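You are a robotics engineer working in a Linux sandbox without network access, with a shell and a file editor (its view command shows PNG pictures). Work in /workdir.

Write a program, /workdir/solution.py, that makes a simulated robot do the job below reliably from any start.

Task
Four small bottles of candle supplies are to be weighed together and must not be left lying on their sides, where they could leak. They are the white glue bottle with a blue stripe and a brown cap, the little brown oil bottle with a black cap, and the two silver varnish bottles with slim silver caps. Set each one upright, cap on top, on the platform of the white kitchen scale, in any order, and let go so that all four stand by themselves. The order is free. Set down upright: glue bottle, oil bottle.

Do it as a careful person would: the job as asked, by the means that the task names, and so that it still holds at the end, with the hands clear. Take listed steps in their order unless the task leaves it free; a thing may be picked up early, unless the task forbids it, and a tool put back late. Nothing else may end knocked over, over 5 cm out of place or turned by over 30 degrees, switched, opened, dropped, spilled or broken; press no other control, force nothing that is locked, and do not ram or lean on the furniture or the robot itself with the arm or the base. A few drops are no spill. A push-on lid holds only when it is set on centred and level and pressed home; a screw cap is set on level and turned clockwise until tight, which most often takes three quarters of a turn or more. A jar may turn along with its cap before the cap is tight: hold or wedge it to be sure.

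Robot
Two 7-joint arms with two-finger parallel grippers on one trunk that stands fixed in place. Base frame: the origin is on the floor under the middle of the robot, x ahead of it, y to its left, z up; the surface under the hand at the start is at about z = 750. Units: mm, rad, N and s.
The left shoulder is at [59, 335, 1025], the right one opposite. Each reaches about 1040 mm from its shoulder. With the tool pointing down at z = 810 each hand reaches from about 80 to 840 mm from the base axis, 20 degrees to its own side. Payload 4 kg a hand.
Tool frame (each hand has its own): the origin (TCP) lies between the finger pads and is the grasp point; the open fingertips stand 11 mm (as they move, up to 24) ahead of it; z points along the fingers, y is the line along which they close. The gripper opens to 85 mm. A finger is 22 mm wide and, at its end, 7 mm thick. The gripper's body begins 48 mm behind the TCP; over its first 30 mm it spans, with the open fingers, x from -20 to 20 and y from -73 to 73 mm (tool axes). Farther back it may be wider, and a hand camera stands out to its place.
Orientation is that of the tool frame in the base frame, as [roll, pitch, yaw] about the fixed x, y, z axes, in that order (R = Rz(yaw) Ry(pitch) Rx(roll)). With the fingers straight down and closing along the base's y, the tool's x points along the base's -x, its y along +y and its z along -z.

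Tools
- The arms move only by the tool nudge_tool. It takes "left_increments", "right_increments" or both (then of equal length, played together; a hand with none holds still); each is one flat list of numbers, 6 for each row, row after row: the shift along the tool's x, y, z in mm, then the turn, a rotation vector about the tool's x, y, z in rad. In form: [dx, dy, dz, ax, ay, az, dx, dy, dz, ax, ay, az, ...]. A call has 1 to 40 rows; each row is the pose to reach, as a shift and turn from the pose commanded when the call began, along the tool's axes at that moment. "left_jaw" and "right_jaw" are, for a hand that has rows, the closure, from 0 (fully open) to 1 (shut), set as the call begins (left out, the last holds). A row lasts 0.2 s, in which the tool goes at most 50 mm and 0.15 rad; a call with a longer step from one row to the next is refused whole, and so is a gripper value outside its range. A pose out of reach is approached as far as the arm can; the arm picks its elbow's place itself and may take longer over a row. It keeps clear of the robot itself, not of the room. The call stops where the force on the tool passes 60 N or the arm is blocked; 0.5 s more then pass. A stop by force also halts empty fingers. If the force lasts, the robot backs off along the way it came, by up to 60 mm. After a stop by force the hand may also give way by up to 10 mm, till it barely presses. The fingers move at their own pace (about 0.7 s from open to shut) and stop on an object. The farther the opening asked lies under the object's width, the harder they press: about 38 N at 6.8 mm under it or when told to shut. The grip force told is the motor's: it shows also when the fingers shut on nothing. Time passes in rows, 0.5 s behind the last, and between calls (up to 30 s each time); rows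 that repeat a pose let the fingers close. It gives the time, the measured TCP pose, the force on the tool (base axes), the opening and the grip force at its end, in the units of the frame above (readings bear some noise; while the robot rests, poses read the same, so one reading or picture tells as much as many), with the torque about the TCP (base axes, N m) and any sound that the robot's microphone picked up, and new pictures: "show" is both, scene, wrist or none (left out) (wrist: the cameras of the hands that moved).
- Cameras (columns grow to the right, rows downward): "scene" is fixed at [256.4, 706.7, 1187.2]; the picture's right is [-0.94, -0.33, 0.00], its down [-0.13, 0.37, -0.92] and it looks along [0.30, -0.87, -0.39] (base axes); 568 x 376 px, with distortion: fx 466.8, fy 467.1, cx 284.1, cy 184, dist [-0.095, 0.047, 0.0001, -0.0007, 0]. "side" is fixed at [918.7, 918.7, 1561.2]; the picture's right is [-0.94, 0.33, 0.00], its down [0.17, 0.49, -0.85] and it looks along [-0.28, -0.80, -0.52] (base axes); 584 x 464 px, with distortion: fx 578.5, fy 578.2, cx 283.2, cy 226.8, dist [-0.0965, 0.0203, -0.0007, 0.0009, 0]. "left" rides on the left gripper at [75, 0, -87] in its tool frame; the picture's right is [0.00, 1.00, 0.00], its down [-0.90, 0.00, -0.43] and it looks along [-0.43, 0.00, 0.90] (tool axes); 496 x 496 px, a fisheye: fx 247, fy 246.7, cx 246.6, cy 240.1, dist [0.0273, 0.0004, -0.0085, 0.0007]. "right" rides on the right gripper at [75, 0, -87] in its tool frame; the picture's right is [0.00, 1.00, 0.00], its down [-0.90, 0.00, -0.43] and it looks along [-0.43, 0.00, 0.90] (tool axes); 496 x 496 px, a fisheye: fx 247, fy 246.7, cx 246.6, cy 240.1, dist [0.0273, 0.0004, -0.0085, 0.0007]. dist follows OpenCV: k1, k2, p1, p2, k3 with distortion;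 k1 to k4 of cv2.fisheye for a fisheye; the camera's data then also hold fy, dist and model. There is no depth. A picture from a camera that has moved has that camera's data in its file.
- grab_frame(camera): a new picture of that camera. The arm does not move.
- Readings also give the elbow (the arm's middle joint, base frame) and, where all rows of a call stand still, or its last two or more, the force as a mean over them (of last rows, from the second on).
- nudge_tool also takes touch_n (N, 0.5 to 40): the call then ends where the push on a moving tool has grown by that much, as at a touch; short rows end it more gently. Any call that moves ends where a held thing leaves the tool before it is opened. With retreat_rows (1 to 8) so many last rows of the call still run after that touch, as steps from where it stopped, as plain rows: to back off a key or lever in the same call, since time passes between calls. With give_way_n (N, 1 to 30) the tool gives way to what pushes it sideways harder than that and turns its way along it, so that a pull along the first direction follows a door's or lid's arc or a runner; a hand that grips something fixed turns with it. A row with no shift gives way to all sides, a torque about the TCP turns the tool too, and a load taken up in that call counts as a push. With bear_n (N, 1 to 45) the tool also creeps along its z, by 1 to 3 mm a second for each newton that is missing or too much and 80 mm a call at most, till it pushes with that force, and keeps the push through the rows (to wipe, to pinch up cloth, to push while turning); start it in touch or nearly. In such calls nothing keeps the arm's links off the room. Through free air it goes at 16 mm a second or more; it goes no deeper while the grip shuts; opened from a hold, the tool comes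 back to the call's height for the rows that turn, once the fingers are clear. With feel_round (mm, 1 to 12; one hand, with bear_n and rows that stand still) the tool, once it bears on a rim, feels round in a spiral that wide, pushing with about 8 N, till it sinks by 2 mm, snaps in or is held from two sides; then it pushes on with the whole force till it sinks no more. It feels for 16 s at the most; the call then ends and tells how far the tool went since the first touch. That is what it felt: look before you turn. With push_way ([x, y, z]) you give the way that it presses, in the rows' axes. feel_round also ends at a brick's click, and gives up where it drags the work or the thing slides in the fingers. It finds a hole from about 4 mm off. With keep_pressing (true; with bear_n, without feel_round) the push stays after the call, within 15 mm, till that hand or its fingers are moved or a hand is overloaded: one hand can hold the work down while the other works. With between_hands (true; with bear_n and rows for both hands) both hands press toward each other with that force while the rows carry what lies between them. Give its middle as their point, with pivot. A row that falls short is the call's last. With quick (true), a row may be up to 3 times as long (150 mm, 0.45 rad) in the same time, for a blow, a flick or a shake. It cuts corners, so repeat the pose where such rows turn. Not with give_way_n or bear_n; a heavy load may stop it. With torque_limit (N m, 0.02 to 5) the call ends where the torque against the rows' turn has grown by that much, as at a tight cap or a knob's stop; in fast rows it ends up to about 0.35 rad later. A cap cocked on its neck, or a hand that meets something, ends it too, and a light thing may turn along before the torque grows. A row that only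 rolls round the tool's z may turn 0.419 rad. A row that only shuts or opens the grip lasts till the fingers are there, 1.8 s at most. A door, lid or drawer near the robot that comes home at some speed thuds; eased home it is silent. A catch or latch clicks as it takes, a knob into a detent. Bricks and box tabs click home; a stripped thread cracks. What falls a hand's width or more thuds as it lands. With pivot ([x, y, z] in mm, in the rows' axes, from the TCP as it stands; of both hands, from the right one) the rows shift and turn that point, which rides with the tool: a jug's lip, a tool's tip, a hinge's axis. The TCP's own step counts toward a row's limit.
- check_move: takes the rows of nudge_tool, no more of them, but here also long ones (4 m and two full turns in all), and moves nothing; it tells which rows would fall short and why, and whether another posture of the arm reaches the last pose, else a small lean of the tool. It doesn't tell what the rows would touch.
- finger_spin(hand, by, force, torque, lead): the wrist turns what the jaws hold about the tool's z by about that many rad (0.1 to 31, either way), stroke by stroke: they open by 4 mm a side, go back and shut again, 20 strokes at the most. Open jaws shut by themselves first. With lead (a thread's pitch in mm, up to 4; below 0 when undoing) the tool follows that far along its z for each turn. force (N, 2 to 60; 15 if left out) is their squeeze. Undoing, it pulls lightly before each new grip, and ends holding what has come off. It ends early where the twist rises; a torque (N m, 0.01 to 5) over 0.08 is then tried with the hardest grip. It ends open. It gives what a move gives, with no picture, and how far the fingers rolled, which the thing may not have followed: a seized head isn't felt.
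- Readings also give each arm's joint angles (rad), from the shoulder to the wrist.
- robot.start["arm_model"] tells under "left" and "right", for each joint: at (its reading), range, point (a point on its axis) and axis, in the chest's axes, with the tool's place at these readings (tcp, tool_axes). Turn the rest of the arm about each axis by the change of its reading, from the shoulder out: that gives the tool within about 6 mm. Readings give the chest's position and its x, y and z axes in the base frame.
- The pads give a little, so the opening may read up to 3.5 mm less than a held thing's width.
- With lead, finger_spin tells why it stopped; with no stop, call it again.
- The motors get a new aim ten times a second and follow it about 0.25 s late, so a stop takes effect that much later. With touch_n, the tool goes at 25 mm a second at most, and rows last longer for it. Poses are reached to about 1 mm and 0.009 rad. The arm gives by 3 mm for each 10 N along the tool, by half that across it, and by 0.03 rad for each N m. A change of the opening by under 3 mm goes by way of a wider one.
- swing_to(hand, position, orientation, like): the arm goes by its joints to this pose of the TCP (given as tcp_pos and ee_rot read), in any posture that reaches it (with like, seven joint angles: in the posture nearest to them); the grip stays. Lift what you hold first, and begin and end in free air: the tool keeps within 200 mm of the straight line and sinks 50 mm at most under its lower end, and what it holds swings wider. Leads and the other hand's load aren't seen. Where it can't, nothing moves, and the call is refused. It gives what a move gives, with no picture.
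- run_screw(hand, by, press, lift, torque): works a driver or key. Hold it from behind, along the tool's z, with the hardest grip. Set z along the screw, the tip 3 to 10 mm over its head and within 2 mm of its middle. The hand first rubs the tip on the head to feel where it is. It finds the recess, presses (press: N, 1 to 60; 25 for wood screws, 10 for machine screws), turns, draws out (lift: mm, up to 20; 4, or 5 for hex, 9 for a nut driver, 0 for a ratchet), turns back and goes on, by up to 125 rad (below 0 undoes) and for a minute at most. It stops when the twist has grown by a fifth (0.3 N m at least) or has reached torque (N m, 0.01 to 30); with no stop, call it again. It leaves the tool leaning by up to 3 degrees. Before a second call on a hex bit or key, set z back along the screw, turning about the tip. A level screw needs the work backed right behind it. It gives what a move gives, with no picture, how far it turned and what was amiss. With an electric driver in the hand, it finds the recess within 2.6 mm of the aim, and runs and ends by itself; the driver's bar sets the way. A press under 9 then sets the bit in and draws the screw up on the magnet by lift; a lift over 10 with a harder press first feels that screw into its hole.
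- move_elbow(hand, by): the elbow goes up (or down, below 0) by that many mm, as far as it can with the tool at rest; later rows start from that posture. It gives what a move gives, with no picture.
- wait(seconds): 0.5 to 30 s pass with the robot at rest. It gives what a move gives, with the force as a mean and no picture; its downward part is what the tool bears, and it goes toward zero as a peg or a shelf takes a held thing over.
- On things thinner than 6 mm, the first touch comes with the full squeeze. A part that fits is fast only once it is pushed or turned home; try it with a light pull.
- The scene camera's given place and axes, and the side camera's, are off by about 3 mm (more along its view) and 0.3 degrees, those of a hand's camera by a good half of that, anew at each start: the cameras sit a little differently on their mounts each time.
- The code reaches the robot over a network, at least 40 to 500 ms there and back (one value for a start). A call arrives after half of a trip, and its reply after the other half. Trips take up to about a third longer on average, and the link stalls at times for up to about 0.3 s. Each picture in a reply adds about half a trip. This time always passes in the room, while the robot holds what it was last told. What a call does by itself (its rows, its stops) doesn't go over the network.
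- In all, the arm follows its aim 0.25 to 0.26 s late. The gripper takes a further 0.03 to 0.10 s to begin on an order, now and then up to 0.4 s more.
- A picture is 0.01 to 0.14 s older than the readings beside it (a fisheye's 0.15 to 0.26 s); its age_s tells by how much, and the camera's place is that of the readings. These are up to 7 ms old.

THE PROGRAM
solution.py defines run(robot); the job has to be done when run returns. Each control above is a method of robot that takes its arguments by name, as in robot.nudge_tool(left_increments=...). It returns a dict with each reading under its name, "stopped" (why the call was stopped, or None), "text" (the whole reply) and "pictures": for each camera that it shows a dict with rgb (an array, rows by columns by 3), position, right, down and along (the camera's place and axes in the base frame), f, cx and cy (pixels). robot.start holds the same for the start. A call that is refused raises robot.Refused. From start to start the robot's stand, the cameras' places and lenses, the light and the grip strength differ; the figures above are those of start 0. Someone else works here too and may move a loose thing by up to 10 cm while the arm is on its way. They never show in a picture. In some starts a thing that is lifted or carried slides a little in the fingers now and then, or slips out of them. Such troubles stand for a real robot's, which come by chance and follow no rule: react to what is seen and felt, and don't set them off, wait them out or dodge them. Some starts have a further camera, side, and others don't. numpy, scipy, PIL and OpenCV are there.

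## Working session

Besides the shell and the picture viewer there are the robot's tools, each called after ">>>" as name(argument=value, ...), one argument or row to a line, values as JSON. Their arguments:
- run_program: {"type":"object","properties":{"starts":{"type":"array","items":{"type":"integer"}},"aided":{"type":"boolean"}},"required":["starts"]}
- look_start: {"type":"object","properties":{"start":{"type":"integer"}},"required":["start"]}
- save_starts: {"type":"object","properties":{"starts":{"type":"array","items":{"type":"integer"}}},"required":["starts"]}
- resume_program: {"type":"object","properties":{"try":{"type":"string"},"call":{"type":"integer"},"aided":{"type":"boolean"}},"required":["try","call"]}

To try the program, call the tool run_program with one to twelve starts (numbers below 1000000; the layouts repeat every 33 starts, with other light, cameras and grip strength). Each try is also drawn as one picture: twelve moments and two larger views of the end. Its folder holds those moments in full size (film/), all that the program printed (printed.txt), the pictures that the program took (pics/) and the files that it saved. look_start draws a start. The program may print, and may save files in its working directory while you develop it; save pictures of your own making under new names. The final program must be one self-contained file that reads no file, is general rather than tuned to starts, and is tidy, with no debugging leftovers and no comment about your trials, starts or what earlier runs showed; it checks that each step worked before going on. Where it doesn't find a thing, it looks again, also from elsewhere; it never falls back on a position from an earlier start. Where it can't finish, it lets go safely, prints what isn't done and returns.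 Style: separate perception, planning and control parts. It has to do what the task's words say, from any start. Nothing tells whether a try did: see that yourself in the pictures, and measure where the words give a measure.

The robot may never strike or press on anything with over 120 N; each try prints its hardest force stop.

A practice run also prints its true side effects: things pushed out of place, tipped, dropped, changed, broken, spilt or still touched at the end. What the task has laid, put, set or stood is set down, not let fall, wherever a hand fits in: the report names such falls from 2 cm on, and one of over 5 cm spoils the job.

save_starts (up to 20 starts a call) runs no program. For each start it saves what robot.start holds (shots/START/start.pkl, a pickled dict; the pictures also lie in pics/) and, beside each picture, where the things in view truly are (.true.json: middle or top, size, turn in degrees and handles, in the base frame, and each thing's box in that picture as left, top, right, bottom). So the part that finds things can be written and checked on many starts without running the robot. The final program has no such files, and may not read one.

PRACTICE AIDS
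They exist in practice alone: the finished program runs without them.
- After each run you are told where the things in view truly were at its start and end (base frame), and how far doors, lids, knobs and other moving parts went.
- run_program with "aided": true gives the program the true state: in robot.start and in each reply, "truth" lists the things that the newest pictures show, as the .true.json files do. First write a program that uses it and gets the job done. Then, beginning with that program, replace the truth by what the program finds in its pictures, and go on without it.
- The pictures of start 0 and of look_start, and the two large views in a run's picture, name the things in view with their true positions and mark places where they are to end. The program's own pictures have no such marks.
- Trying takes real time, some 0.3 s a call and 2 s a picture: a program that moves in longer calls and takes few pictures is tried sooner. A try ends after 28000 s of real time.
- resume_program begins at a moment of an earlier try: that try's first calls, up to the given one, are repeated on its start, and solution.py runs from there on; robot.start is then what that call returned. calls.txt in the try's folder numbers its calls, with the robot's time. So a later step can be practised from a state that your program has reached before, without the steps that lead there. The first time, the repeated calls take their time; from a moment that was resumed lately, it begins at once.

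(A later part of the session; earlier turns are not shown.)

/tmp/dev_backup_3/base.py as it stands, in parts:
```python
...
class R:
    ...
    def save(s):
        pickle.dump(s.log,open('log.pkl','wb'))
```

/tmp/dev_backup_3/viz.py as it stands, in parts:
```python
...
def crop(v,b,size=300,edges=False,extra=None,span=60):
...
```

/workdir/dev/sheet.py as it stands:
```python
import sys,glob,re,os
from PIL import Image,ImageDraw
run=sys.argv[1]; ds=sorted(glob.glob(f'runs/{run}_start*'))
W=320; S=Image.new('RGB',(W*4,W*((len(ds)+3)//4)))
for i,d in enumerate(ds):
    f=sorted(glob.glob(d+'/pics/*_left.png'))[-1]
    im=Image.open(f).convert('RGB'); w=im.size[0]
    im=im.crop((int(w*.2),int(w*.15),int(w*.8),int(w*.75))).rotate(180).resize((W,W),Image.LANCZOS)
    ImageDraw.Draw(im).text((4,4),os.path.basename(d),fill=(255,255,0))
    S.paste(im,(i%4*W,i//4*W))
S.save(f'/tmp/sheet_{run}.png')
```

View /tmp/sheet_034.png

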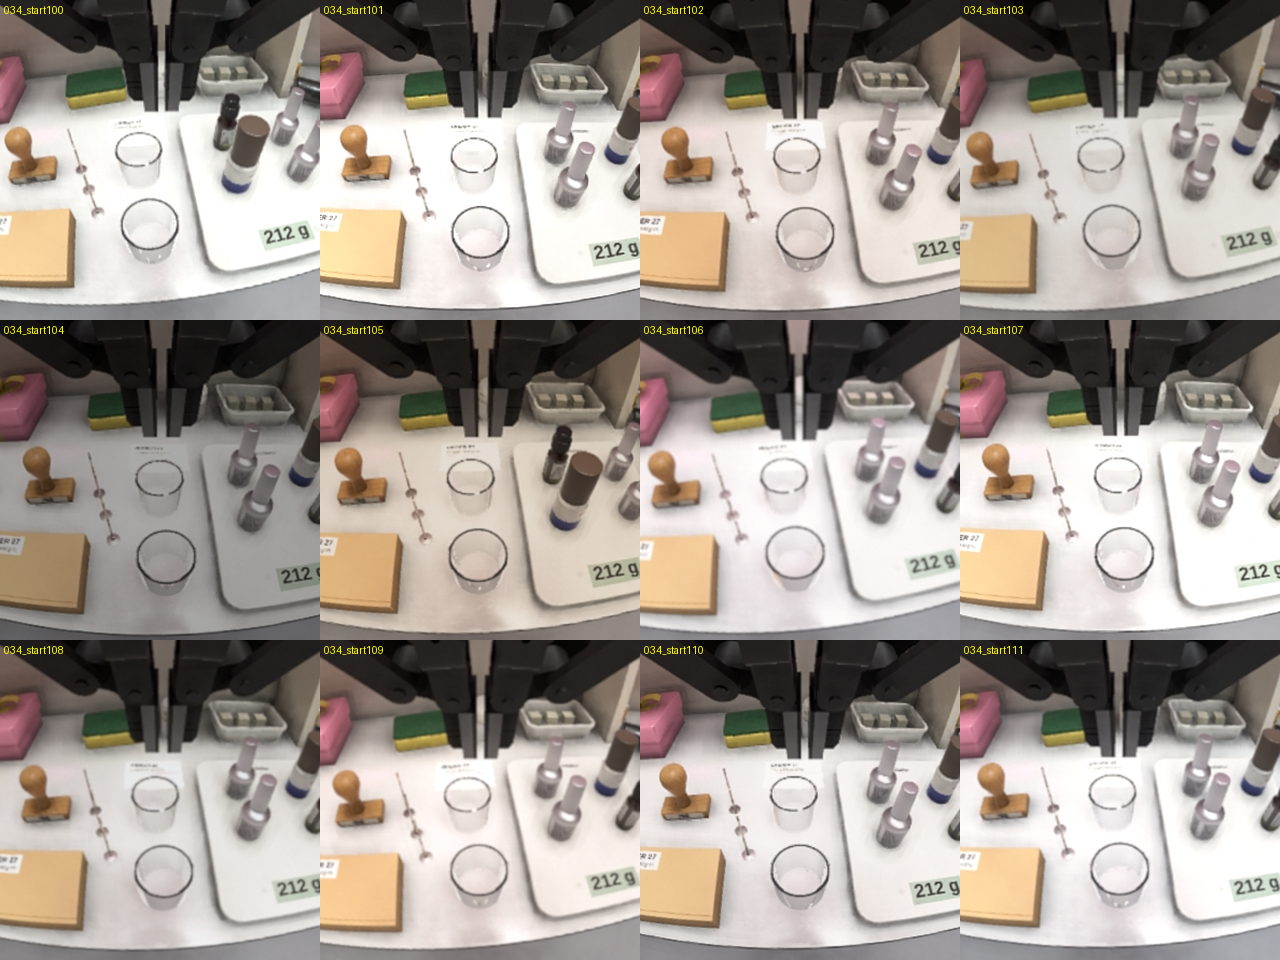

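>>> run_program(
  starts=[2112,3113,4114,5115,6116,7117,18118,29119,140120,351121,562122,873123],
  aided=false,
)

```text
start 2112: the program ran to its end; ended at 248 s after 99 calls; force stops 0; side effects: none; picture: runs/035_start2112/film.png
truly, at the start (base frame, mm): wick glue bottle middle [554.0, -273.0, 766.0], turned -135.0 degrees; kitchen scale pan top [793.0, 25.0, 768.0], turned -90.0 degrees; rose oil bottle middle [500.0, 42.0, 762.0], turned 11.0 degrees; top coat bottle middle [500.0, 211.0, 765.0], turned -90.0 degrees; base coat bottle middle [498.0, -108.0, 765.0], turned -14.0 degrees; base coat bottle cap middle [498.0, -148.0, 766.0], turned -14.0 degrees; green wax cactus middle [500.0, -220.0, 764.0], turned -90.0 degrees; top coat bottle cap middle [500.0, 171.0, 766.0], turned -90.0 degrees; soy wax cube middle [500.0, 282.0, 759.0], turned -90.0 degrees; soy wax cube middle [500.0, -40.0, 759.0], turned -90.0 degrees; seven-cup succulent mould middle [711.0, -163.0, 836.0], turned -80.0 degrees; soy wax cube middle [499.0, 103.0, 759.0], turned -86.0 degrees; wick glue bottle cap middle [584.0, -303.0, 766.0], turned -135.0 degrees; rose oil bottle cap middle [505.0, 5.0, 761.0], turned 11.0 degrees
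truly, at the end (base frame, mm): wick glue bottle middle [818.0, -15.0, 789.0], turned -32.0 degrees; kitchen scale pan top [793.0, 25.0, 768.0], turned -90.0 degrees; rose oil bottle middle [756.0, -16.0, 793.0], turned -8.0 degrees; top coat bottle middle [758.0, 69.0, 788.0], turned 27.0 degrees; base coat bottle middle [818.0, 69.0, 788.0], turned 11.0 degrees; seven-cup succulent mould middle [711.0, -163.0, 836.0], turned -80.0 degrees; tool case lid middle [773.0, -175.0, 815.0], turned to -0.0 degrees (shut 0.0, open 100.0); top coat bottle cap middle [758.0, 69.0, 828.0], turned 27.0 degrees; round candle glass middle [710.0, 160.0, 773.0], turned -90.0 degrees; tabbed wick middle [750.0, 215.0, 785.0], turned -90.0 degrees; grey-green wax slab middle [828.0, -155.0, 837.0], turned -90.0 degrees; blue silicone tub middle [828.0, -155.0, 838.0], turned -90.0 degrees; rose oil bottle cap middle [756.0, -16.0, 830.0], turned -8.0 degrees; white tool case middle [773.0, -175.0, 778.0], turned -90.0 degrees; tabbed wick middle [782.0, 227.0, 785.0], turned -90.0 degrees; kitchen scale tare button middle [689.0, -30.0, 769.0], slid to -0.0 (shut 0.0, open 2.0)
truly, parts that move: tool case lid turns from 0 (shut) to 100 (open) degrees: -0 at the start, -0 to -0 on the way, -0 at the end; kitchen scale tare button slides from 0 (shut) to 2 (open) mm: -0 at the start, -0 to -0 on the way, -0 at the end
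Looking again, since the right hand was stopped in row 17 (right hand): the held thing left the tool; the commanded pose is now the measured one.
All four bottles stand on the scale.

start 3113: the program ran to its end; ended at 211 s after 82 calls; force stops 0; side effects: none; picture: runs/035_start3113/film.png
truly, at the start (base frame, mm): wick glue bottle middle [604.0, -273.0, 766.0], turned -135.0 degrees; kitchen scale pan top [843.0, 25.0, 768.0], turned -90.0 degrees; rose oil bottle middle [550.0, 41.0, 762.0], turned 11.0 degrees; top coat bottle middle [550.0, 211.0, 765.0], turned -90.0 degrees; base coat bottle middle [548.0, -108.0, 765.0], turned -14.0 degrees; base coat bottle cap middle [548.0, -148.0, 766.0], turned -14.0 degrees; top coat bottle cap middle [550.0, 171.0, 766.0], turned -90.0 degrees; green wax cactus middle [550.0, -220.0, 764.0], turned -90.0 degrees; soy wax cube middle [550.0, 282.0, 759.0], turned -90.0 degrees; soy wax cube middle [549.0, 103.0, 759.0], turned -86.0 degrees; soy wax cube middle [550.0, -40.0, 759.0], turned -90.0 degrees; rose oil bottle cap middle [555.0, 5.0, 761.0], turned 11.0 degrees; seven-cup succulent mould middle [761.0, -163.0, 836.0], turned -80.0 degrees; wick glue bottle cap middle [634.0, -303.0, 766.0], turned -135.0 degrees
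truly, at the end (base frame, mm): wick glue bottle middle [868.0, -18.0, 789.0], turned -35.0 degrees; kitchen scale pan top [843.0, 25.0, 768.0], turned -90.0 degrees; rose oil bottle middle [807.0, -19.0, 793.0], turned 35.0 degrees; top coat bottle middle [808.0, 66.0, 788.0], turned 21.0 degrees; base coat bottle middle [868.0, 68.0, 788.0], turned 29.0 degrees; seven-cup succulent mould middle [761.0, -163.0, 836.0], turned -80.0 degrees; green wax cactus middle [550.0, -220.0, 764.0], turned -90.0 degrees; round candle glass middle [760.0, 160.0, 773.0], turned -90.0 degrees; soy wax cube middle [549.0, 103.0, 759.0], turned -86.0 degrees; tool case lid middle [823.0, -175.0, 815.0], turned to -0.0 degrees (shut 0.0, open 100.0); top coat bottle cap middle [808.0, 66.0, 828.0], turned 21.0 degrees; soy wax cube middle [550.0, 282.0, 759.0], turned -90.0 degrees; tabbed wick middle [800.0, 215.0, 785.0], turned -90.0 degrees; soy wax cube middle [550.0, -40.0, 759.0], turned -90.0 degrees; kitchen scale tare button middle [739.0, -30.0, 769.0], slid to -0.0 (shut 0.0, open 2.0); brown mailer box middle [752.0, 300.0, 763.0], turned -88.0 degrees
truly, parts that move: tool case lid turns from 0 (shut) to 100 (open) degrees: -0 at the start, -0 to -0 on the way, -0 at the end; kitchen scale tare button slides from 0 (shut) to 2 (open) mm: -0 at the start, -0 to -0 on the way, -0 at the end
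All four bottles stand on the scale.

start 4114: the program ran to its end; ended at 204 s after 82 calls; force stops 0; side effects: none; picture: runs/035_start4114/film.png
truly, at the start (base frame, mm): wick glue bottle middle [604.0, -273.0, 766.0], turned -135.0 degrees; kitchen scale pan top [843.0, 25.0, 768.0], turned -90.0 degrees; rose oil bottle middle [550.0, 41.0, 762.0], turned 11.0 degrees; top coat bottle middle [550.0, 211.0, 765.0], turned -90.0 degrees; base coat bottle middle [548.0, -108.0, 765.0], turned -14.0 degrees; base coat bottle cap middle [548.0, -148.0, 766.0], turned -14.0 degrees; green wax cactus middle [550.0, -220.0, 764.0], turned -90.0 degrees; top coat bottle cap middle [550.0, 171.0, 766.0], turned -90.0 degrees; soy wax cube middle [550.0, 282.0, 759.0], turned -90.0 degrees; soy wax cube middle [550.0, -40.0, 759.0], turned -90.0 degrees; soy wax cube middle [549.0, 103.0, 759.0], turned -86.0 degrees; wick glue bottle cap middle [634.0, -303.0, 766.0], turned -135.0 degrees; rose oil bottle cap middle [555.0, 5.0, 761.0], turned 11.0 degrees; seven-cup succulent mould middle [761.0, -163.0, 836.0], turned -80.0 degrees
truly, at the end (base frame, mm): wick glue bottle middle [866.0, -18.0, 789.0], turned -34.0 degrees; kitchen scale pan top [843.0, 25.0, 768.0], turned -90.0 degrees; rose oil bottle middle [807.0, -17.0, 793.0], turned 35.0 degrees; top coat bottle middle [807.0, 65.0, 788.0], turned 22.0 degrees; base coat bottle middle [866.0, 67.0, 788.0], turned 25.0 degrees; seven-cup succulent mould middle [761.0, -163.0, 836.0], turned -80.0 degrees; green wax cactus middle [550.0, -220.0, 764.0], turned -90.0 degrees; soy wax cube middle [549.0, 103.0, 759.0], turned -86.0 degrees; round candle glass middle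 [760.0, 160.0, 773.0], turned -90.0 degrees; tool case lid middle [823.0, -175.0, 815.0], turned to -0.0 degrees (shut 0.0, open 100.0); top coat bottle cap middle [807.0, 65.0, 828.0], turned 22.0 degrees; soy wax cube middle [550.0, 282.0, 759.0], turned -90.0 degrees; tabbed wick middle [800.0, 215.0, 785.0], turned -90.0 degrees; soy wax cube middle [550.0, -40.0, 759.0], turned -90.0 degrees; kitchen scale tare button middle [739.0, -30.0, 769.0], slid to -0.0 (shut 0.0, open 2.0); rose oil bottle cap middle [807.0, -17.0, 830.0], turned 35.0 degrees
truly, parts that move: tool case lid turns from 0 (shut) to 100 (open) degrees: -0 at the start, -0 to -0 on the way, -0 at the end; kitchen scale tare button slides from 0 (shut) to 2 (open) mm: -0 at the start, -0 to -0 on the way, -0 at the end
All four bottles stand on the scale.

start 5115: the program ran to its end; ended at 205 s after 82 calls; force stops 0; side effects: none; picture: runs/035_start5115/film.png
truly, at the start (base frame, mm): wick glue bottle middle [554.0, -273.0, 766.0], turned -135.0 degrees; kitchen scale pan top [793.0, 25.0, 768.0], turned -90.0 degrees; rose oil bottle middle [500.0, 42.0, 762.0], turned 11.0 degrees; top coat bottle middle [500.0, 211.0, 765.0], turned -90.0 degrees; base coat bottle middle [498.0, -108.0, 765.0], turned -14.0 degrees; base coat bottle cap middle [498.0, -148.0, 766.0], turned -14.0 degrees; green wax cactus middle [500.0, -220.0, 764.0], turned -90.0 degrees; soy wax cube middle [500.0, -40.0, 759.0], turned -90.0 degrees; rose oil bottle cap middle [505.0, 5.0, 761.0], turned 11.0 degrees; seven-cup succulent mould middle [711.0, -163.0, 836.0], turned -80.0 degrees; wick glue bottle cap middle [584.0, -303.0, 766.0], turned -135.0 degrees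; top coat bottle cap middle [500.0, 171.0, 766.0], turned -90.0 degrees; soy wax cube middle [499.0, 103.0, 759.0], turned -86.0 degrees; kitchen scale tare button middle [689.0, -30.0, 769.0], slid to -0.0 (shut 0.0, open 2.0); tool case lid middle [773.0, -175.0, 815.0], turned to -0.0 degrees (shut 0.0, open 100.0)
truly, at the end (base frame, mm): wick glue bottle middle [818.0, -19.0, 789.0], turned -32.0 degrees; kitchen scale pan top [793.0, 25.0, 768.0], turned -90.0 degrees; rose oil bottle middle [758.0, -19.0, 793.0], turned 37.0 degrees; top coat bottle middle [758.0, 64.0, 788.0], turned 19.0 degrees; base coat bottle middle [818.0, 65.0, 788.0], turned 26.0 degrees; seven-cup succulent mould middle [711.0, -163.0, 836.0], turned -80.0 degrees; tool case lid middle [773.0, -175.0, 815.0], turned to -0.0 degrees (shut 0.0, open 100.0); round candle glass middle [710.0, 160.0, 773.0], turned -90.0 degrees; top coat bottle cap middle [758.0, 64.0, 828.0], turned 19.0 degrees; tabbed wick middle [750.0, 215.0, 785.0], turned -90.0 degrees; grey-green wax slab middle [828.0, -155.0, 837.0], turned -90.0 degrees; blue silicone tub middle [828.0, -155.0, 838.0], turned -90.0 degrees; rose oil bottle cap middle [758.0, -19.0, 830.0], turned 37.0 degrees; white tool case middle [773.0, -175.0, 778.0], turned -90.0 degrees; tabbed wick middle [782.0, 227.0, 785.0], turned -90.0 degrees; kitchen scale tare button middle [689.0, -30.0, 769.0], slid to -0.0 (shut 0.0, open 2.0)
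truly, parts that move: kitchen scale tare button slides from 0 (shut) to 2 (open) mm: -0 at the start, -0 to -0 on the way, -0 at the end; tool case lid turns from 0 (shut) to 100 (open) degrees: -0 at the start, -0 to -0 on the way, -0 at the end
All four bottles stand on the scale.

start 6116: the program ran to its end; ended at 196 s after 82 calls; force stops 0; side effects: none; picture: runs/035_start6116/film.png
truly, at the start (base frame, mm): wick glue bottle middle [604.0, -273.0, 766.0], turned -135.0 degrees; kitchen scale pan top [843.0, 25.0, 768.0], turned -90.0 degrees; rose oil bottle middle [550.0, 41.0, 762.0], turned 11.0 degrees; top coat bottle middle [550.0, 211.0, 765.0], turned -90.0 degrees; base coat bottle middle [548.0, -108.0, 765.0], turned -14.0 degrees; top coat bottle cap middle [550.0, 171.0, 766.0], turned -90.0 degrees; soy wax cube middle [549.0, 103.0, 759.0], turned -86.0 degrees; soy wax cube middle [550.0, 282.0, 759.0], turned -90.0 degrees; rose oil bottle cap middle [555.0, 5.0, 761.0], turned 11.0 degrees; soy wax cube middle [550.0, -40.0, 759.0], turned -90.0 degrees; base coat bottle cap middle [548.0, -148.0, 766.0], turned -14.0 degrees
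truly, at the end (base frame, mm): wick glue bottle middle [866.0, -17.0, 789.0], turned -33.0 degrees; kitchen scale pan top [843.0, 25.0, 768.0], turned -90.0 degrees; rose oil bottle middle [805.0, -18.0, 793.0], turned 35.0 degrees; top coat bottle middle [807.0, 67.0, 788.0], turned 18.0 degrees; base coat bottle middle [866.0, 66.0, 788.0], turned 23.0 degrees; seven-cup succulent mould middle [761.0, -163.0, 836.0], turned -80.0 degrees; green wax cactus middle [550.0, -220.0, 764.0], turned -90.0 degrees; soy wax cube middle [549.0, 103.0, 759.0], turned -86.0 degrees; round candle glass middle [760.0, 160.0, 773.0], turned -90.0 degrees; tool case lid middle [823.0, -175.0, 815.0], turned to -0.0 degrees (shut 0.0, open 100.0); top coat bottle cap middle [807.0, 67.0, 828.0], turned 18.0 degrees; soy wax cube middle [550.0, 282.0, 759.0], turned -90.0 degrees; tabbed wick middle [800.0, 215.0, 785.0], turned -90.0 degrees; soy wax cube middle [550.0, -40.0, 759.0], turned -90.0 degrees; kitchen scale tare button middle [739.0, -30.0, 769.0], slid to -0.0 (shut 0.0, open 2.0); rose oil bottle cap middle [805.0, -18.0, 830.0], turned 35.0 degrees
truly, parts that move: tool case lid turns from 0 (shut) to 100 (open) degrees: -0 at the start, -0 to -0 on the way, -0 at the end; kitchen scale tare button slides from 0 (shut) to 2 (open) mm: -0 at the start, -0 to -0 on the way, -0 at the end
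All four bottles stand on the scale.

start 7117: the program ran to its end; ended at 270 s after 108 calls; force stops 0; side effects: none; picture: runs/035_start7117/film.png
truly, at the start (base frame, mm): wick glue bottle middle [604.0, -273.0, 766.0], turned -135.0 degrees; kitchen scale pan top [843.0, 25.0, 768.0], turned -90.0 degrees; rose oil bottle middle [550.0, 42.0, 762.0], turned 11.0 degrees; top coat bottle middle [550.0, 211.0, 765.0], turned -90.0 degrees; base coat bottle middle [548.0, -108.0, 765.0], turned -14.0 degrees; base coat bottle cap middle [548.0, -148.0, 766.0], turned -14.0 degrees; green wax cactus middle [550.0, -220.0, 764.0], turned -90.0 degrees; top coat bottle cap middle [550.0, 171.0, 766.0], turned -90.0 degrees; soy wax cube middle [549.0, 103.0, 759.0], turned -86.0 degrees; soy wax cube middle [550.0, -40.0, 759.0], turned -90.0 degrees
truly, at the end (base frame, mm): wick glue bottle middle [868.0, -21.0, 789.0], turned -35.0 degrees; kitchen scale pan top [843.0, 25.0, 768.0], turned -90.0 degrees; rose oil bottle middle [807.0, -18.0, 793.0], turned 35.0 degrees; top coat bottle middle [808.0, 65.0, 788.0], turned 28.0 degrees; base coat bottle middle [889.0, 73.0, 788.0], turned -4.0 degrees; seven-cup succulent mould middle [761.0, -163.0, 836.0], turned -80.0 degrees; green wax cactus middle [550.0, -220.0, 764.0], turned -90.0 degrees; soy wax cube middle [549.0, 103.0, 759.0], turned -86.0 degrees; round candle glass middle [760.0, 160.0, 773.0], turned -90.0 degrees; tool case lid middle [823.0, -175.0, 815.0], turned to -0.0 degrees (shut 0.0, open 100.0); top coat bottle cap middle [808.0, 65.0, 828.0], turned 28.0 degrees; soy wax cube middle [550.0, 282.0, 759.0], turned -90.0 degrees; tabbed wick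 middle [800.0, 215.0, 785.0], turned -90.0 degrees; soy wax cube middle [550.0, -40.0, 759.0], turned -90.0 degrees; kitchen scale tare button middle [739.0, -30.0, 769.0], slid to -0.0 (shut 0.0, open 2.0); brown mailer box middle [752.0, 300.0, 763.0], turned -88.0 degrees
truly, parts that move: kitchen scale tare button slides from 0 (shut) to 2 (open) mm: -0 at the start, -0 to -0 on the way, -0 at the end; tool case lid turns from 0 (shut) to 100 (open) degrees: -0 at the start, -0 to -0 on the way, -0 at the end
Looking again, since the varnish bottle sits too far askew in the hand.
All four bottles stand on the scale.

start 18118: the program ran to its end; ended at 233 s after 82 calls; force stops 0; side effects: none; picture: runs/035_start18118/film.png
truly, at the start (base frame, mm): wick glue bottle middle [604.0, -323.0, 766.0], turned -135.0 degrees; kitchen scale pan top [843.0, -25.0, 768.0], turned -90.0 degrees; rose oil bottle middle [550.0, -9.0, 762.0], turned 11.0 degrees; top coat bottle middle [550.0, 161.0, 765.0], turned -90.0 degrees; base coat bottle middle [548.0, -158.0, 765.0], turned -14.0 degrees; base coat bottle cap middle [548.0, -198.0, 766.0], turned -14.0 degrees; green wax cactus middle [550.0, -270.0, 764.0], turned -90.0 degrees; top coat bottle cap middle [550.0, 121.0, 766.0], turned -90.0 degrees; soy wax cube middle [550.0, -90.0, 759.0], turned -90.0 degrees; soy wax cube middle [549.0, 53.0, 759.0], turned -86.0 degrees
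truly, at the end (base frame, mm): wick glue bottle middle [863.0, -70.0, 789.0], turned -37.0 degrees; kitchen scale pan top [843.0, -25.0, 768.0], turned -90.0 degrees; rose oil bottle middle [802.0, -69.0, 793.0], turned 32.0 degrees; top coat bottle middle [804.0, 14.0, 788.0], turned 17.0 degrees; base coat bottle middle [865.0, 14.0, 788.0], turned 26.0 degrees; seven-cup succulent mould middle [761.0, -213.0, 836.0], turned -80.0 degrees; soy wax cube middle [550.0, 232.0, 759.0], turned -90.0 degrees; soy wax cube middle [550.0, -90.0, 759.0], turned -90.0 degrees; rose oil bottle cap middle [802.0, -69.0, 830.0], turned 32.0 degrees; kitchen scale tare button middle [739.0, -80.0, 769.0], slid to -0.0 (shut 0.0, open 2.0); round candle glass middle [760.0, 110.0, 773.0], turned -90.0 degrees; green wax cactus middle [550.0, -270.0, 764.0], turned -90.0 degrees; brown mailer box middle [752.0, 250.0, 763.0], turned -88.0 degrees; tabbed wick middle [800.0, 165.0, 785.0], turned -90.0 degrees; tool case lid middle [823.0, -225.0, 815.0], turned to -0.0 degrees (shut 0.0, open 100.0); soy wax cube middle [549.0, 53.0, 759.0], turned -86.0 degrees
truly, parts that move: kitchen scale tare button slides from 0 (shut) to 2 (open) mm: -0 at the start, -0 to -0 on the way, -0 at the end; tool case lid turns from 0 (shut) to 100 (open) degrees: -0 at the start, -0 to -0 on the way, -0 at the end
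All four bottles stand on the scale.

start 29119: the program ran to its end; ended at 249 s after 99 calls; force stops 0; side effects: none; picture: runs/035_start29119/film.png
truly, at the start (base frame, mm): wick glue bottle middle [604.0, -323.0, 766.0], turned -135.0 degrees; kitchen scale pan top [843.0, -25.0, 768.0], turned -90.0 degrees; rose oil bottle middle [550.0, -8.0, 762.0], turned 11.0 degrees; top coat bottle middle [550.0, 161.0, 765.0], turned -90.0 degrees; base coat bottle middle [548.0, -158.0, 765.0], turned -14.0 degrees; base coat bottle cap middle [548.0, -198.0, 766.0], turned -14.0 degrees; green wax cactus middle [550.0, -270.0, 764.0], turned -90.0 degrees; soy wax cube middle [550.0, -90.0, 759.0], turned -90.0 degrees; rose oil bottle cap middle [555.0, -45.0, 761.0], turned 11.0 degrees; wick glue bottle cap middle [634.0, -353.0, 766.0], turned -135.0 degrees; top coat bottle cap middle [550.0, 121.0, 766.0], turned -90.0 degrees; seven-cup succulent mould middle [761.0, -213.0, 836.0], turned -80.0 degrees; soy wax cube middle [549.0, 53.0, 759.0], turned -86.0 degrees; soy wax cube middle [550.0, 232.0, 759.0], turned -90.0 degrees
truly, at the end (base frame, mm): wick glue bottle middle [868.0, -66.0, 789.0], turned -38.0 degrees; kitchen scale pan top [843.0, -25.0, 768.0], turned -90.0 degrees; rose oil bottle middle [809.0, -66.0, 793.0], turned 32.0 degrees; top coat bottle middle [808.0, 18.0, 788.0], turned 10.0 degrees; base coat bottle middle [870.0, 18.0, 788.0], turned -172.0 degrees; seven-cup succulent mould middle [761.0, -213.0, 836.0], turned -80.0 degrees; soy wax cube middle [550.0, 232.0, 759.0], turned -90.0 degrees; soy wax cube middle [550.0, -90.0, 759.0], turned -90.0 degrees; kitchen scale tare button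 middle [739.0, -80.0, 769.0], slid to -0.0 (shut 0.0, open 2.0); green wax cactus middle [550.0, -270.0, 764.0], turned -90.0 degrees; round candle glass middle [760.0, 110.0, 773.0], turned -90.0 degrees; rose oil bottle cap middle [809.0, -66.0, 830.0], turned 32.0 degrees; tool case lid middle [823.0, -225.0, 815.0], turned to -0.0 degrees (shut 0.0, open 100.0); tabbed wick middle [800.0, 165.0, 785.0], turned -90.0 degrees; brown mailer box middle [752.0, 250.0, 763.0], turned -88.0 degrees; soy wax cube middle [549.0, 53.0, 759.0], turned -86.0 degrees
truly, parts that move: kitchen scale tare button slides from 0 (shut) to 2 (open) mm: -0 at the start, -0 to -0 on the way, -0 at the end; tool case lid turns from 0 (shut) to 100 (open) degrees: -0 at the start, -0 to -0 on the way, -0 at the end
Looking again, since the right hand was stopped in row 17 (right hand): the held thing left the tool; the commanded pose is now the measured one.
All four bottles stand on the scale.

start 140120: the program ran to its end; ended at 187 s after 82 calls; force stops 0; side effects: none; picture: runs/035_start140120/film.png
truly, at the start (base frame, mm): wick glue bottle middle [604.0, -273.0, 766.0], turned -135.0 degrees; kitchen scale pan top [843.0, 25.0, 768.0], turned -90.0 degrees; rose oil bottle middle [550.0, 41.0, 762.0], turned 11.0 degrees; top coat bottle middle [550.0, 211.0, 765.0], turned -90.0 degrees; base coat bottle middle [548.0, -108.0, 765.0], turned -14.0 degrees; base coat bottle cap middle [548.0, -148.0, 766.0], turned -14.0 degrees; green wax cactus middle [550.0, -220.0, 764.0], turned -90.0 degrees; top coat bottle cap middle [550.0, 171.0, 766.0], turned -90.0 degrees; soy wax cube middle [550.0, -40.0, 759.0], turned -90.0 degrees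; soy wax cube middle [549.0, 103.0, 759.0], turned -86.0 degrees; soy wax cube middle [550.0, 282.0, 759.0], turned -90.0 degrees; rose oil bottle cap middle [555.0, 5.0, 761.0], turned 11.0 degrees; wick glue bottle cap middle [634.0, -303.0, 766.0], turned -135.0 degrees; seven-cup succulent mould middle [761.0, -163.0, 836.0], turned -80.0 degrees
truly, at the end (base frame, mm): wick glue bottle middle [868.0, -21.0, 789.0], turned -33.0 degrees; kitchen scale pan top [843.0, 25.0, 768.0], turned -90.0 degrees; rose oil bottle middle [808.0, -20.0, 793.0], turned 36.0 degrees; top coat bottle middle [808.0, 64.0, 788.0], turned 18.0 degrees; base coat bottle middle [870.0, 64.0, 788.0], turned 9.0 degrees; seven-cup succulent mould middle [761.0, -163.0, 836.0], turned -80.0 degrees; green wax cactus middle [550.0, -220.0, 764.0], turned -90.0 degrees; soy wax cube middle [549.0, 103.0, 759.0], turned -86.0 degrees; round candle glass middle [760.0, 160.0, 773.0], turned -90.0 degrees; tool case lid middle [823.0, -175.0, 815.0], turned to -0.0 degrees (shut 0.0, open 100.0); top coat bottle cap middle [808.0, 64.0, 828.0], turned 18.0 degrees; soy wax cube middle [550.0, 282.0, 759.0], turned -90.0 degrees; tabbed wick middle [800.0, 215.0, 785.0], turned -90.0 degrees; soy wax cube middle [550.0, -40.0, 759.0], turned -90.0 degrees; kitchen scale tare button middle [739.0, -30.0, 769.0], slid to -0.0 (shut 0.0, open 2.0); brown mailer box middle [752.0, 300.0, 763.0], turned -88.0 degrees
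truly, parts that move: tool case lid turns from 0 (shut) to 100 (open) degrees: -0 at the start, -0 to -0 on the way, -0 at the end; kitchen scale tare button slides from 0 (shut) to 2 (open) mm: -0 at the start, -0 to -0 on the way, -0 at the end
All four bottles stand on the scale.

start 351121: the program ran to its end; ended at 199 s after 82 calls; force stops 0; side effects: none; picture: runs/035_start351121/film.png
truly, at the start (base frame, mm): wick glue bottle middle [604.0, -323.0, 766.0], turned -135.0 degrees; kitchen scale pan top [843.0, -25.0, 768.0], turned -90.0 degrees; rose oil bottle middle [550.0, -9.0, 762.0], turned 11.0 degrees; top coat bottle middle [550.0, 161.0, 765.0], turned -90.0 degrees; base coat bottle middle [548.0, -158.0, 765.0], turned -14.0 degrees; base coat bottle cap middle [548.0, -198.0, 766.0], turned -14.0 degrees; soy wax cube middle [550.0, -90.0, 759.0], turned -90.0 degrees; green wax cactus middle [550.0, -270.0, 764.0], turned -90.0 degrees; rose oil bottle cap middle [555.0, -45.0, 761.0], turned 11.0 degrees; top coat bottle cap middle [550.0, 121.0, 766.0], turned -90.0 degrees; soy wax cube middle [550.0, 232.0, 759.0], turned -90.0 degrees; soy wax cube middle [549.0, 53.0, 759.0], turned -86.0 degrees; wick glue bottle cap middle [634.0, -353.0, 766.0], turned -135.0 degrees; seven-cup succulent mould middle [761.0, -213.0, 836.0], turned -80.0 degrees; kitchen scale tare button middle [739.0, -80.0, 769.0], slid to -0.0 (shut 0.0, open 2.0)
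truly, at the end (base frame, mm): wick glue bottle middle [866.0, -66.0, 789.0], turned -37.0 degrees; kitchen scale pan top [843.0, -25.0, 768.0], turned -90.0 degrees; rose oil bottle middle [804.0, -67.0, 793.0], turned 32.0 degrees; top coat bottle middle [808.0, 17.0, 788.0], turned 15.0 degrees; base coat bottle middle [867.0, 16.0, 788.0], turned 21.0 degrees; seven-cup succulent mould middle [761.0, -213.0, 836.0], turned -80.0 degrees; soy wax cube middle [550.0, 232.0, 759.0], turned -90.0 degrees; soy wax cube middle [550.0, -90.0, 759.0], turned -90.0 degrees; kitchen scale tare button middle [739.0, -80.0, 769.0], slid to -0.0 (shut 0.0, open 2.0); round candle glass middle [760.0, 110.0, 773.0], turned -90.0 degrees; rose oil bottle cap middle [804.0, -67.0, 830.0], turned 32.0 degrees; green wax cactus middle [550.0, -270.0, 764.0], turned -90.0 degrees; tabbed wick middle [800.0, 165.0, 785.0], turned -90.0 degrees; tool case lid middle [823.0, -225.0, 815.0], turned to -0.0 degrees (shut 0.0, open 100.0); brown mailer box middle [752.0, 250.0, 763.0], turned -88.0 degrees; soy wax cube middle [549.0, 53.0, 759.0], turned -86.0 degrees
truly, parts that move: kitchen scale tare button slides from 0 (shut) to 2 (open) mm: -0 at the start, -0 to -0 on the way, -0 at the end; tool case lid turns from 0 (shut) to 100 (open) degrees: -0 at the start, -0 to -0 on the way, -0 at the end
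All four bottles stand on the scale.

start 562122: the program ran to its end; ended at 199 s after 82 calls; force stops 0; side effects: none; picture: runs/035_start562122/film.png
truly, at the start (base frame, mm): wick glue bottle middle [554.0, -273.0, 766.0], turned -135.0 degrees; kitchen scale pan top [793.0, 25.0, 768.0], turned -90.0 degrees; rose oil bottle middle [500.0, 42.0, 762.0], turned 11.0 degrees; top coat bottle middle [500.0, 211.0, 765.0], turned -90.0 degrees; base coat bottle middle [498.0, -108.0, 765.0], turned -14.0 degrees; green wax cactus middle [500.0, -220.0, 764.0], turned -90.0 degrees; base coat bottle cap middle [498.0, -148.0, 766.0], turned -14.0 degrees; top coat bottle cap middle [500.0, 171.0, 766.0], turned -90.0 degrees; soy wax cube middle [500.0, 282.0, 759.0], turned -90.0 degrees; soy wax cube middle [499.0, 103.0, 759.0], turned -86.0 degrees; wick glue bottle cap middle [584.0, -303.0, 766.0], turned -135.0 degrees; soy wax cube middle [500.0, -40.0, 759.0], turned -90.0 degrees; seven-cup succulent mould middle [711.0, -163.0, 836.0], turned -80.0 degrees; rose oil bottle cap middle [505.0, 5.0, 761.0], turned 11.0 degrees; round candle glass middle [710.0, 160.0, 773.0], turned -90.0 degrees; tool case lid middle [773.0, -175.0, 815.0], turned to -0.0 degrees (shut 0.0, open 100.0)
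truly, at the end (base frame, mm): wick glue bottle middle [818.0, -17.0, 789.0], turned -32.0 degrees; kitchen scale pan top [793.0, 25.0, 768.0], turned -90.0 degrees; rose oil bottle middle [761.0, -18.0, 793.0], turned 37.0 degrees; top coat bottle middle [763.0, 67.0, 788.0], turned 23.0 degrees; base coat bottle middle [820.0, 67.0, 788.0], turned 10.0 degrees; seven-cup succulent mould middle [711.0, -163.0, 836.0], turned -80.0 degrees; tool case lid middle [773.0, -175.0, 815.0], turned to -0.0 degrees (shut 0.0, open 100.0); round candle glass middle [710.0, 160.0, 773.0], turned -90.0 degrees; top coat bottle cap middle [763.0, 67.0, 828.0], turned 23.0 degrees; tabbed wick middle [750.0, 215.0, 785.0], turned -90.0 degrees; grey-green wax slab middle [828.0, -155.0, 837.0], turned -90.0 degrees; blue silicone tub middle [828.0, -155.0, 838.0], turned -90.0 degrees; white tool case middle [773.0, -175.0, 778.0], turned -90.0 degrees; rose oil bottle cap middle [761.0, -18.0, 830.0], turned 37.0 degrees; tabbed wick middle [782.0, 227.0, 785.0], turned -90.0 degrees; kitchen scale tare button middle [689.0, -30.0, 769.0], slid to -0.0 (shut 0.0, open 2.0)
truly, parts that move: tool case lid turns from 0 (shut) to 100 (open) degrees: -0 at the start, -0 to -0 on the way, -0 at the end; kitchen scale tare button slides from 0 (shut) to 2 (open) mm: -0 at the start, -0 to -0 on the way, -0 at the end
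All four bottles stand on the scale.

start 873123: the program ran to its end; ended at 217 s after 82 calls; force stops 0; side effects: none; picture: runs/035_start873123/film.png
truly, at the start (base frame, mm): wick glue bottle middle [554.0, -273.0, 766.0], turned -135.0 degrees; kitchen scale pan top [793.0, 25.0, 768.0], turned -90.0 degrees; rose oil bottle middle [500.0, 42.0, 762.0], turned 11.0 degrees; top coat bottle middle [500.0, 211.0, 765.0], turned -90.0 degrees; base coat bottle middle [498.0, -108.0, 765.0], turned -14.0 degrees; soy wax cube middle [500.0, 282.0, 759.0], turned -90.0 degrees; top coat bottle cap middle [500.0, 171.0, 766.0], turned -90.0 degrees; soy wax cube middle [499.0, 103.0, 759.0], turned -86.0 degrees; base coat bottle cap middle [498.0, -148.0, 766.0], turned -14.0 degrees; brown mailer box middle [702.0, 300.0, 763.0], turned -88.0 degrees; green wax cactus middle [500.0, -220.0, 764.0], turned -90.0 degrees; round candle glass middle [710.0, 160.0, 773.0], turned -90.0 degrees; tabbed wick middle [750.0, 215.0, 785.0], turned -90.0 degrees; soy wax cube middle [500.0, -40.0, 759.0], turned -90.0 degrees; rose oil bottle cap middle [505.0, 5.0, 761.0], turned 11.0 degrees; seven-cup succulent mould middle [711.0, -163.0, 836.0], turned -80.0 degrees
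truly, at the end (base frame, mm): wick glue bottle middle [816.0, -17.0, 789.0], turned -33.0 degrees; kitchen scale pan top [793.0, 25.0, 768.0], turned -90.0 degrees; rose oil bottle middle [758.0, -19.0, 793.0], turned 37.0 degrees; top coat bottle middle [758.0, 67.0, 788.0], turned 20.0 degrees; base coat bottle middle [819.0, 67.0, 788.0], turned 25.0 degrees; seven-cup succulent mould middle [711.0, -163.0, 836.0], turned -80.0 degrees; tool case lid middle [773.0, -175.0, 815.0], turned to -0.0 degrees (shut 0.0, open 100.0); round candle glass middle [710.0, 160.0, 773.0], turned -90.0 degrees; top coat bottle cap middle [758.0, 67.0, 828.0], turned 20.0 degrees; tabbed wick middle [750.0, 215.0, 785.0], turned -90.0 degrees; grey-green wax slab middle [828.0, -155.0, 837.0], turned -90.0 degrees; blue silicone tub middle [828.0, -155.0, 838.0], turned -90.0 degrees; rose oil bottle cap middle [758.0, -19.0, 830.0], turned 37.0 degrees; white tool case middle [773.0, -175.0, 778.0], turned -90.0 degrees; tabbed wick middle [782.0, 227.0, 785.0], turned -90.0 degrees; kitchen scale tare button middle [689.0, -30.0, 769.0], slid to -0.0 (shut 0.0, open 2.0)
truly, parts that move: tool case lid turns from 0 (shut) to 100 (open) degrees: -0 at the start, -0 to -0 on the way, -0 at the end; kitchen scale tare button slides from 0 (shut) to 2 (open) mm: -0 at the start, -0 to -0 on the way, -0 at the end
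All four bottles stand on the scale.
```

```bash
cd /workdir && grep -nE 'truth|open\(|pickle|TODO|debug|trial|start [0-9]|\.npy|\.json' solution.py; grep -n 'print(' solution.py; python - <<'E'
import ast,re
src=open('solution.py').read(); t=ast.parse(src)
names=set()
for n in ast.walk(t):
    if isinstance(n,(ast.FunctionDef,ast.ClassDef)): names.add(n.name)
    if isinstance(n,ast.Name) and isinstance(n.ctx,ast.Store): names.add(n.id)
    if isinstance(n,ast.alias): names.add(n.asname or n.name)
print('used once:',[n for n in names if len(re.findall(r'\b'+re.escape(n)+r'\b',src))<2])
E
cmp solution.py runs/034_start100/solution.py && echo same
```

```text
526:    def footprint(self, points, margin):
537:        self.cluttered &= ~self.footprint(hidden, 7.5)
539:        self.cluttered &= solid | ~self.footprint(hidden, 20.0)
553:            heights = np.maximum(heights, self.footprint(points, 5.0) * points[:, 2].max())
1094:                print(f"Looking again, since {trouble}.")
1098:        print(f"Not done. Not seen standing on the scale: {', '.join(missing)}." if missing
1188:                print(f"No safe way to take the {bottle.kind.name} as it lies.")
1313:                    print(f"While letting go, {trouble}.")
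1340:                print(f"While drawing back, {trouble}.")
used once: []
same
```

```bash
cd /workdir && sed -i 's/im.crop((int(w\*.2),int(w\*.15),int(w\*.8),int(w\*.75)))/im.crop((int(w*.03),int(w*.25),int(w*.48),int(w*.7)))/' dev/sheet.py && python dev/sheet.py 035 && python dev/sheet.py 034 && python -c "
from PIL import Image
a,b=[Image.open(f'/tmp/sheet_0{n}.png').resize((880,660)) for n in (34,35)]
s=Image.new('RGB',(880,1320));s.paste(a,(0,0));s.paste(b,(0,660));s.save('/tmp/both.png')"
```

```text
(no output)
```

View /tmp/both.png

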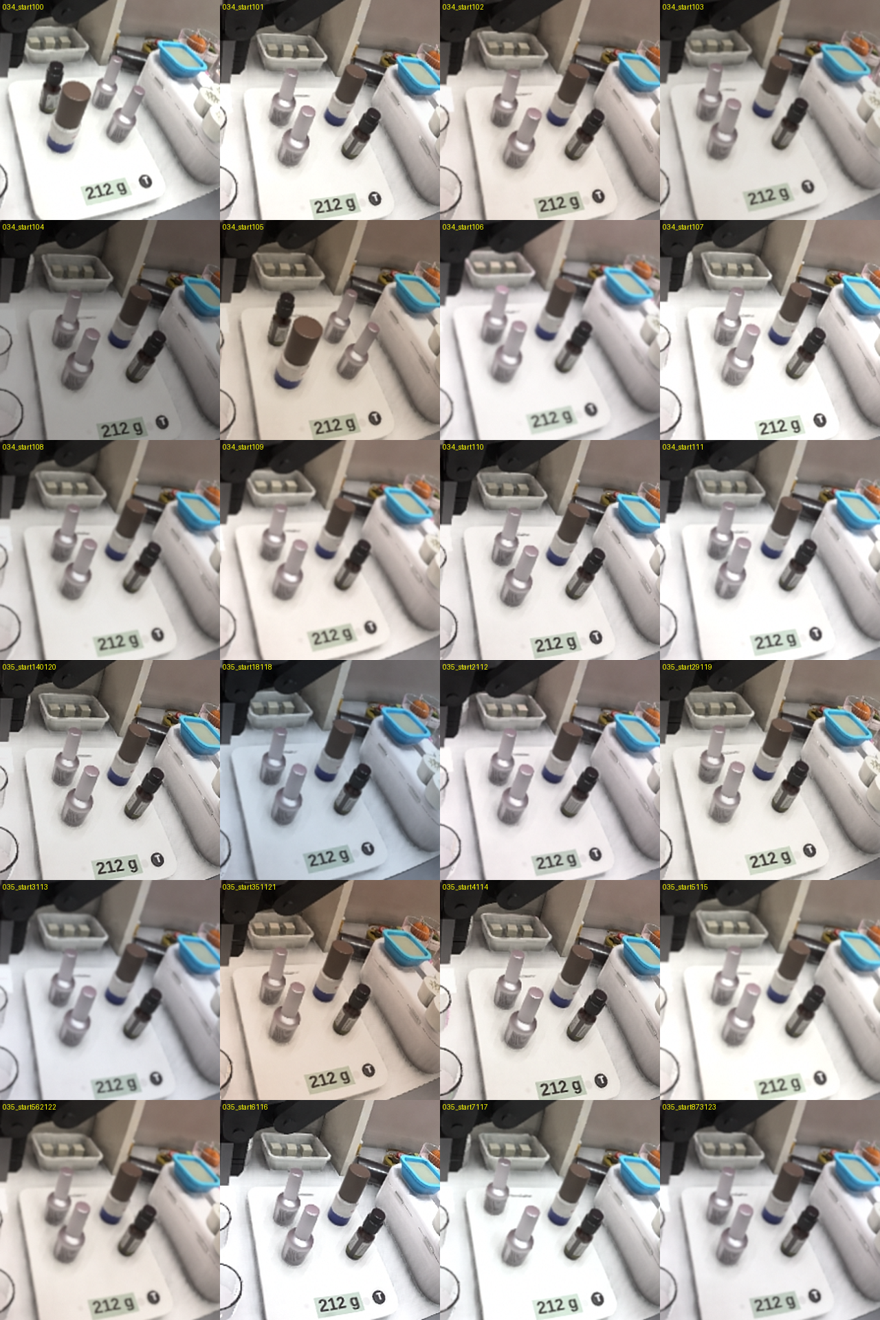

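View /workdir/runs/035_start7117/film.png

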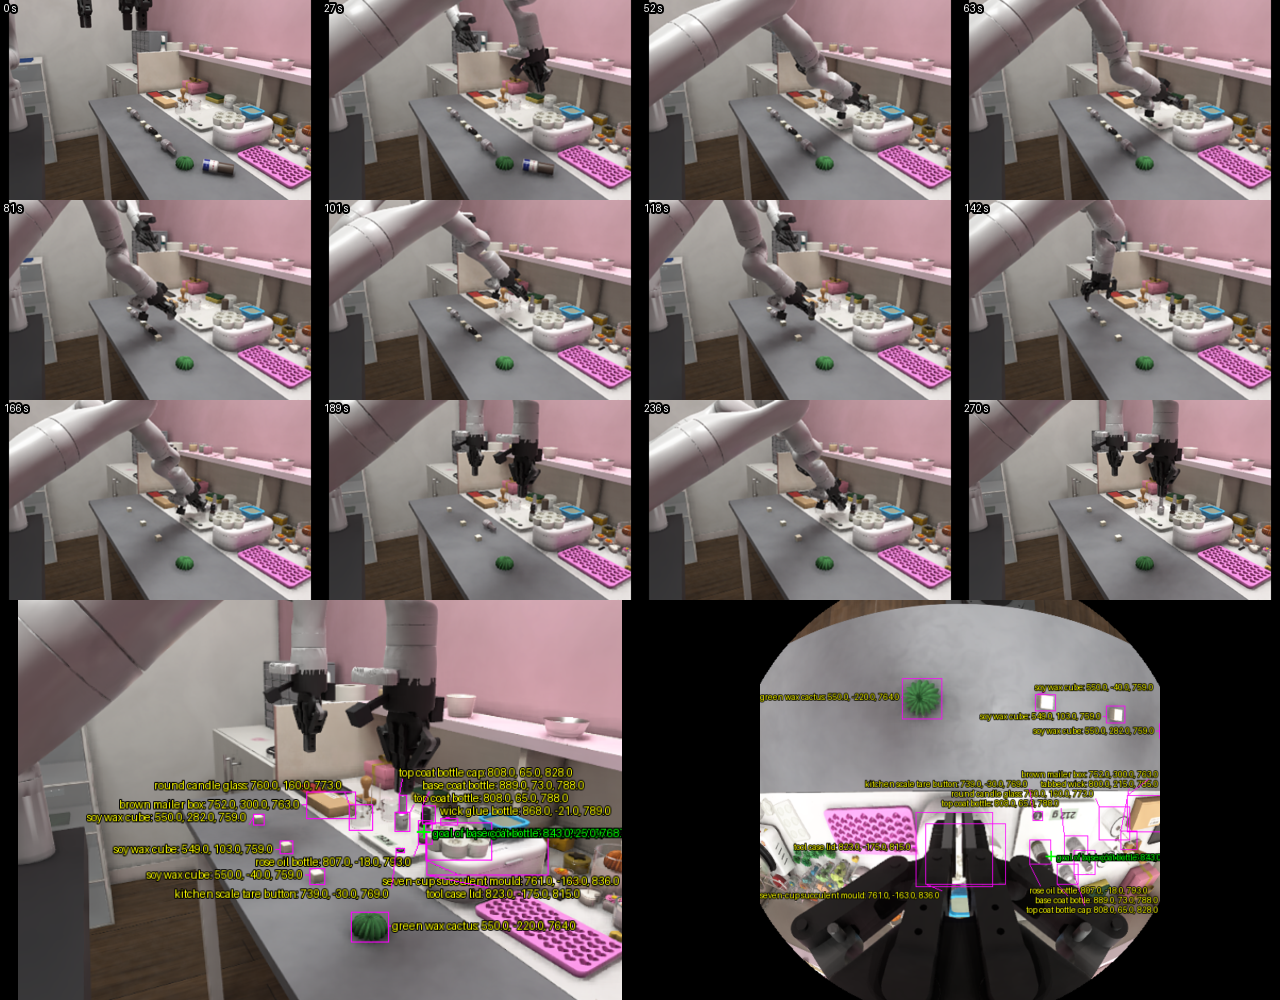

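```bash
cd /workdir && python - <<'E'
import glob,json,os
from PIL import Image,ImageDraw
d='runs/035_start7117/pics'
fs=[]
for f in sorted(glob.glob(d+'/*_left.png')):
    j=json.load(open(f[:-3]+'json')); p=j['position']
    if abs(p[1]-250)<15 and p[0]>740: fs.append(f)
print([os.path.basename(f) for f in fs])
fs=fs[3:]
W=300;S=Image.new('RGB',(W*4,W*((len(fs)+3)//4)))
for i,f in enumerate(fs):
    im=Image.open(f).convert('RGB').crop((130,130,370,370)).resize((W,W),Image.LANCZOS)
    ImageDraw.Draw(im).text((4,4),os.path.basename(f),fill=(255,0,0)); S.paste(im,(i%4*W,i//4*W))
S.save('/tmp/s7117.png')
E
```

```text
['023_left.png', '027_left.png', '031_left.png', '045_left.png', '049_left.png', '053_left.png', '067_left.png', '071_left.png', '075_left.png', '088_left.png', '092_left.png', '119_left.png', '123_left.png', '126_left.png']
```

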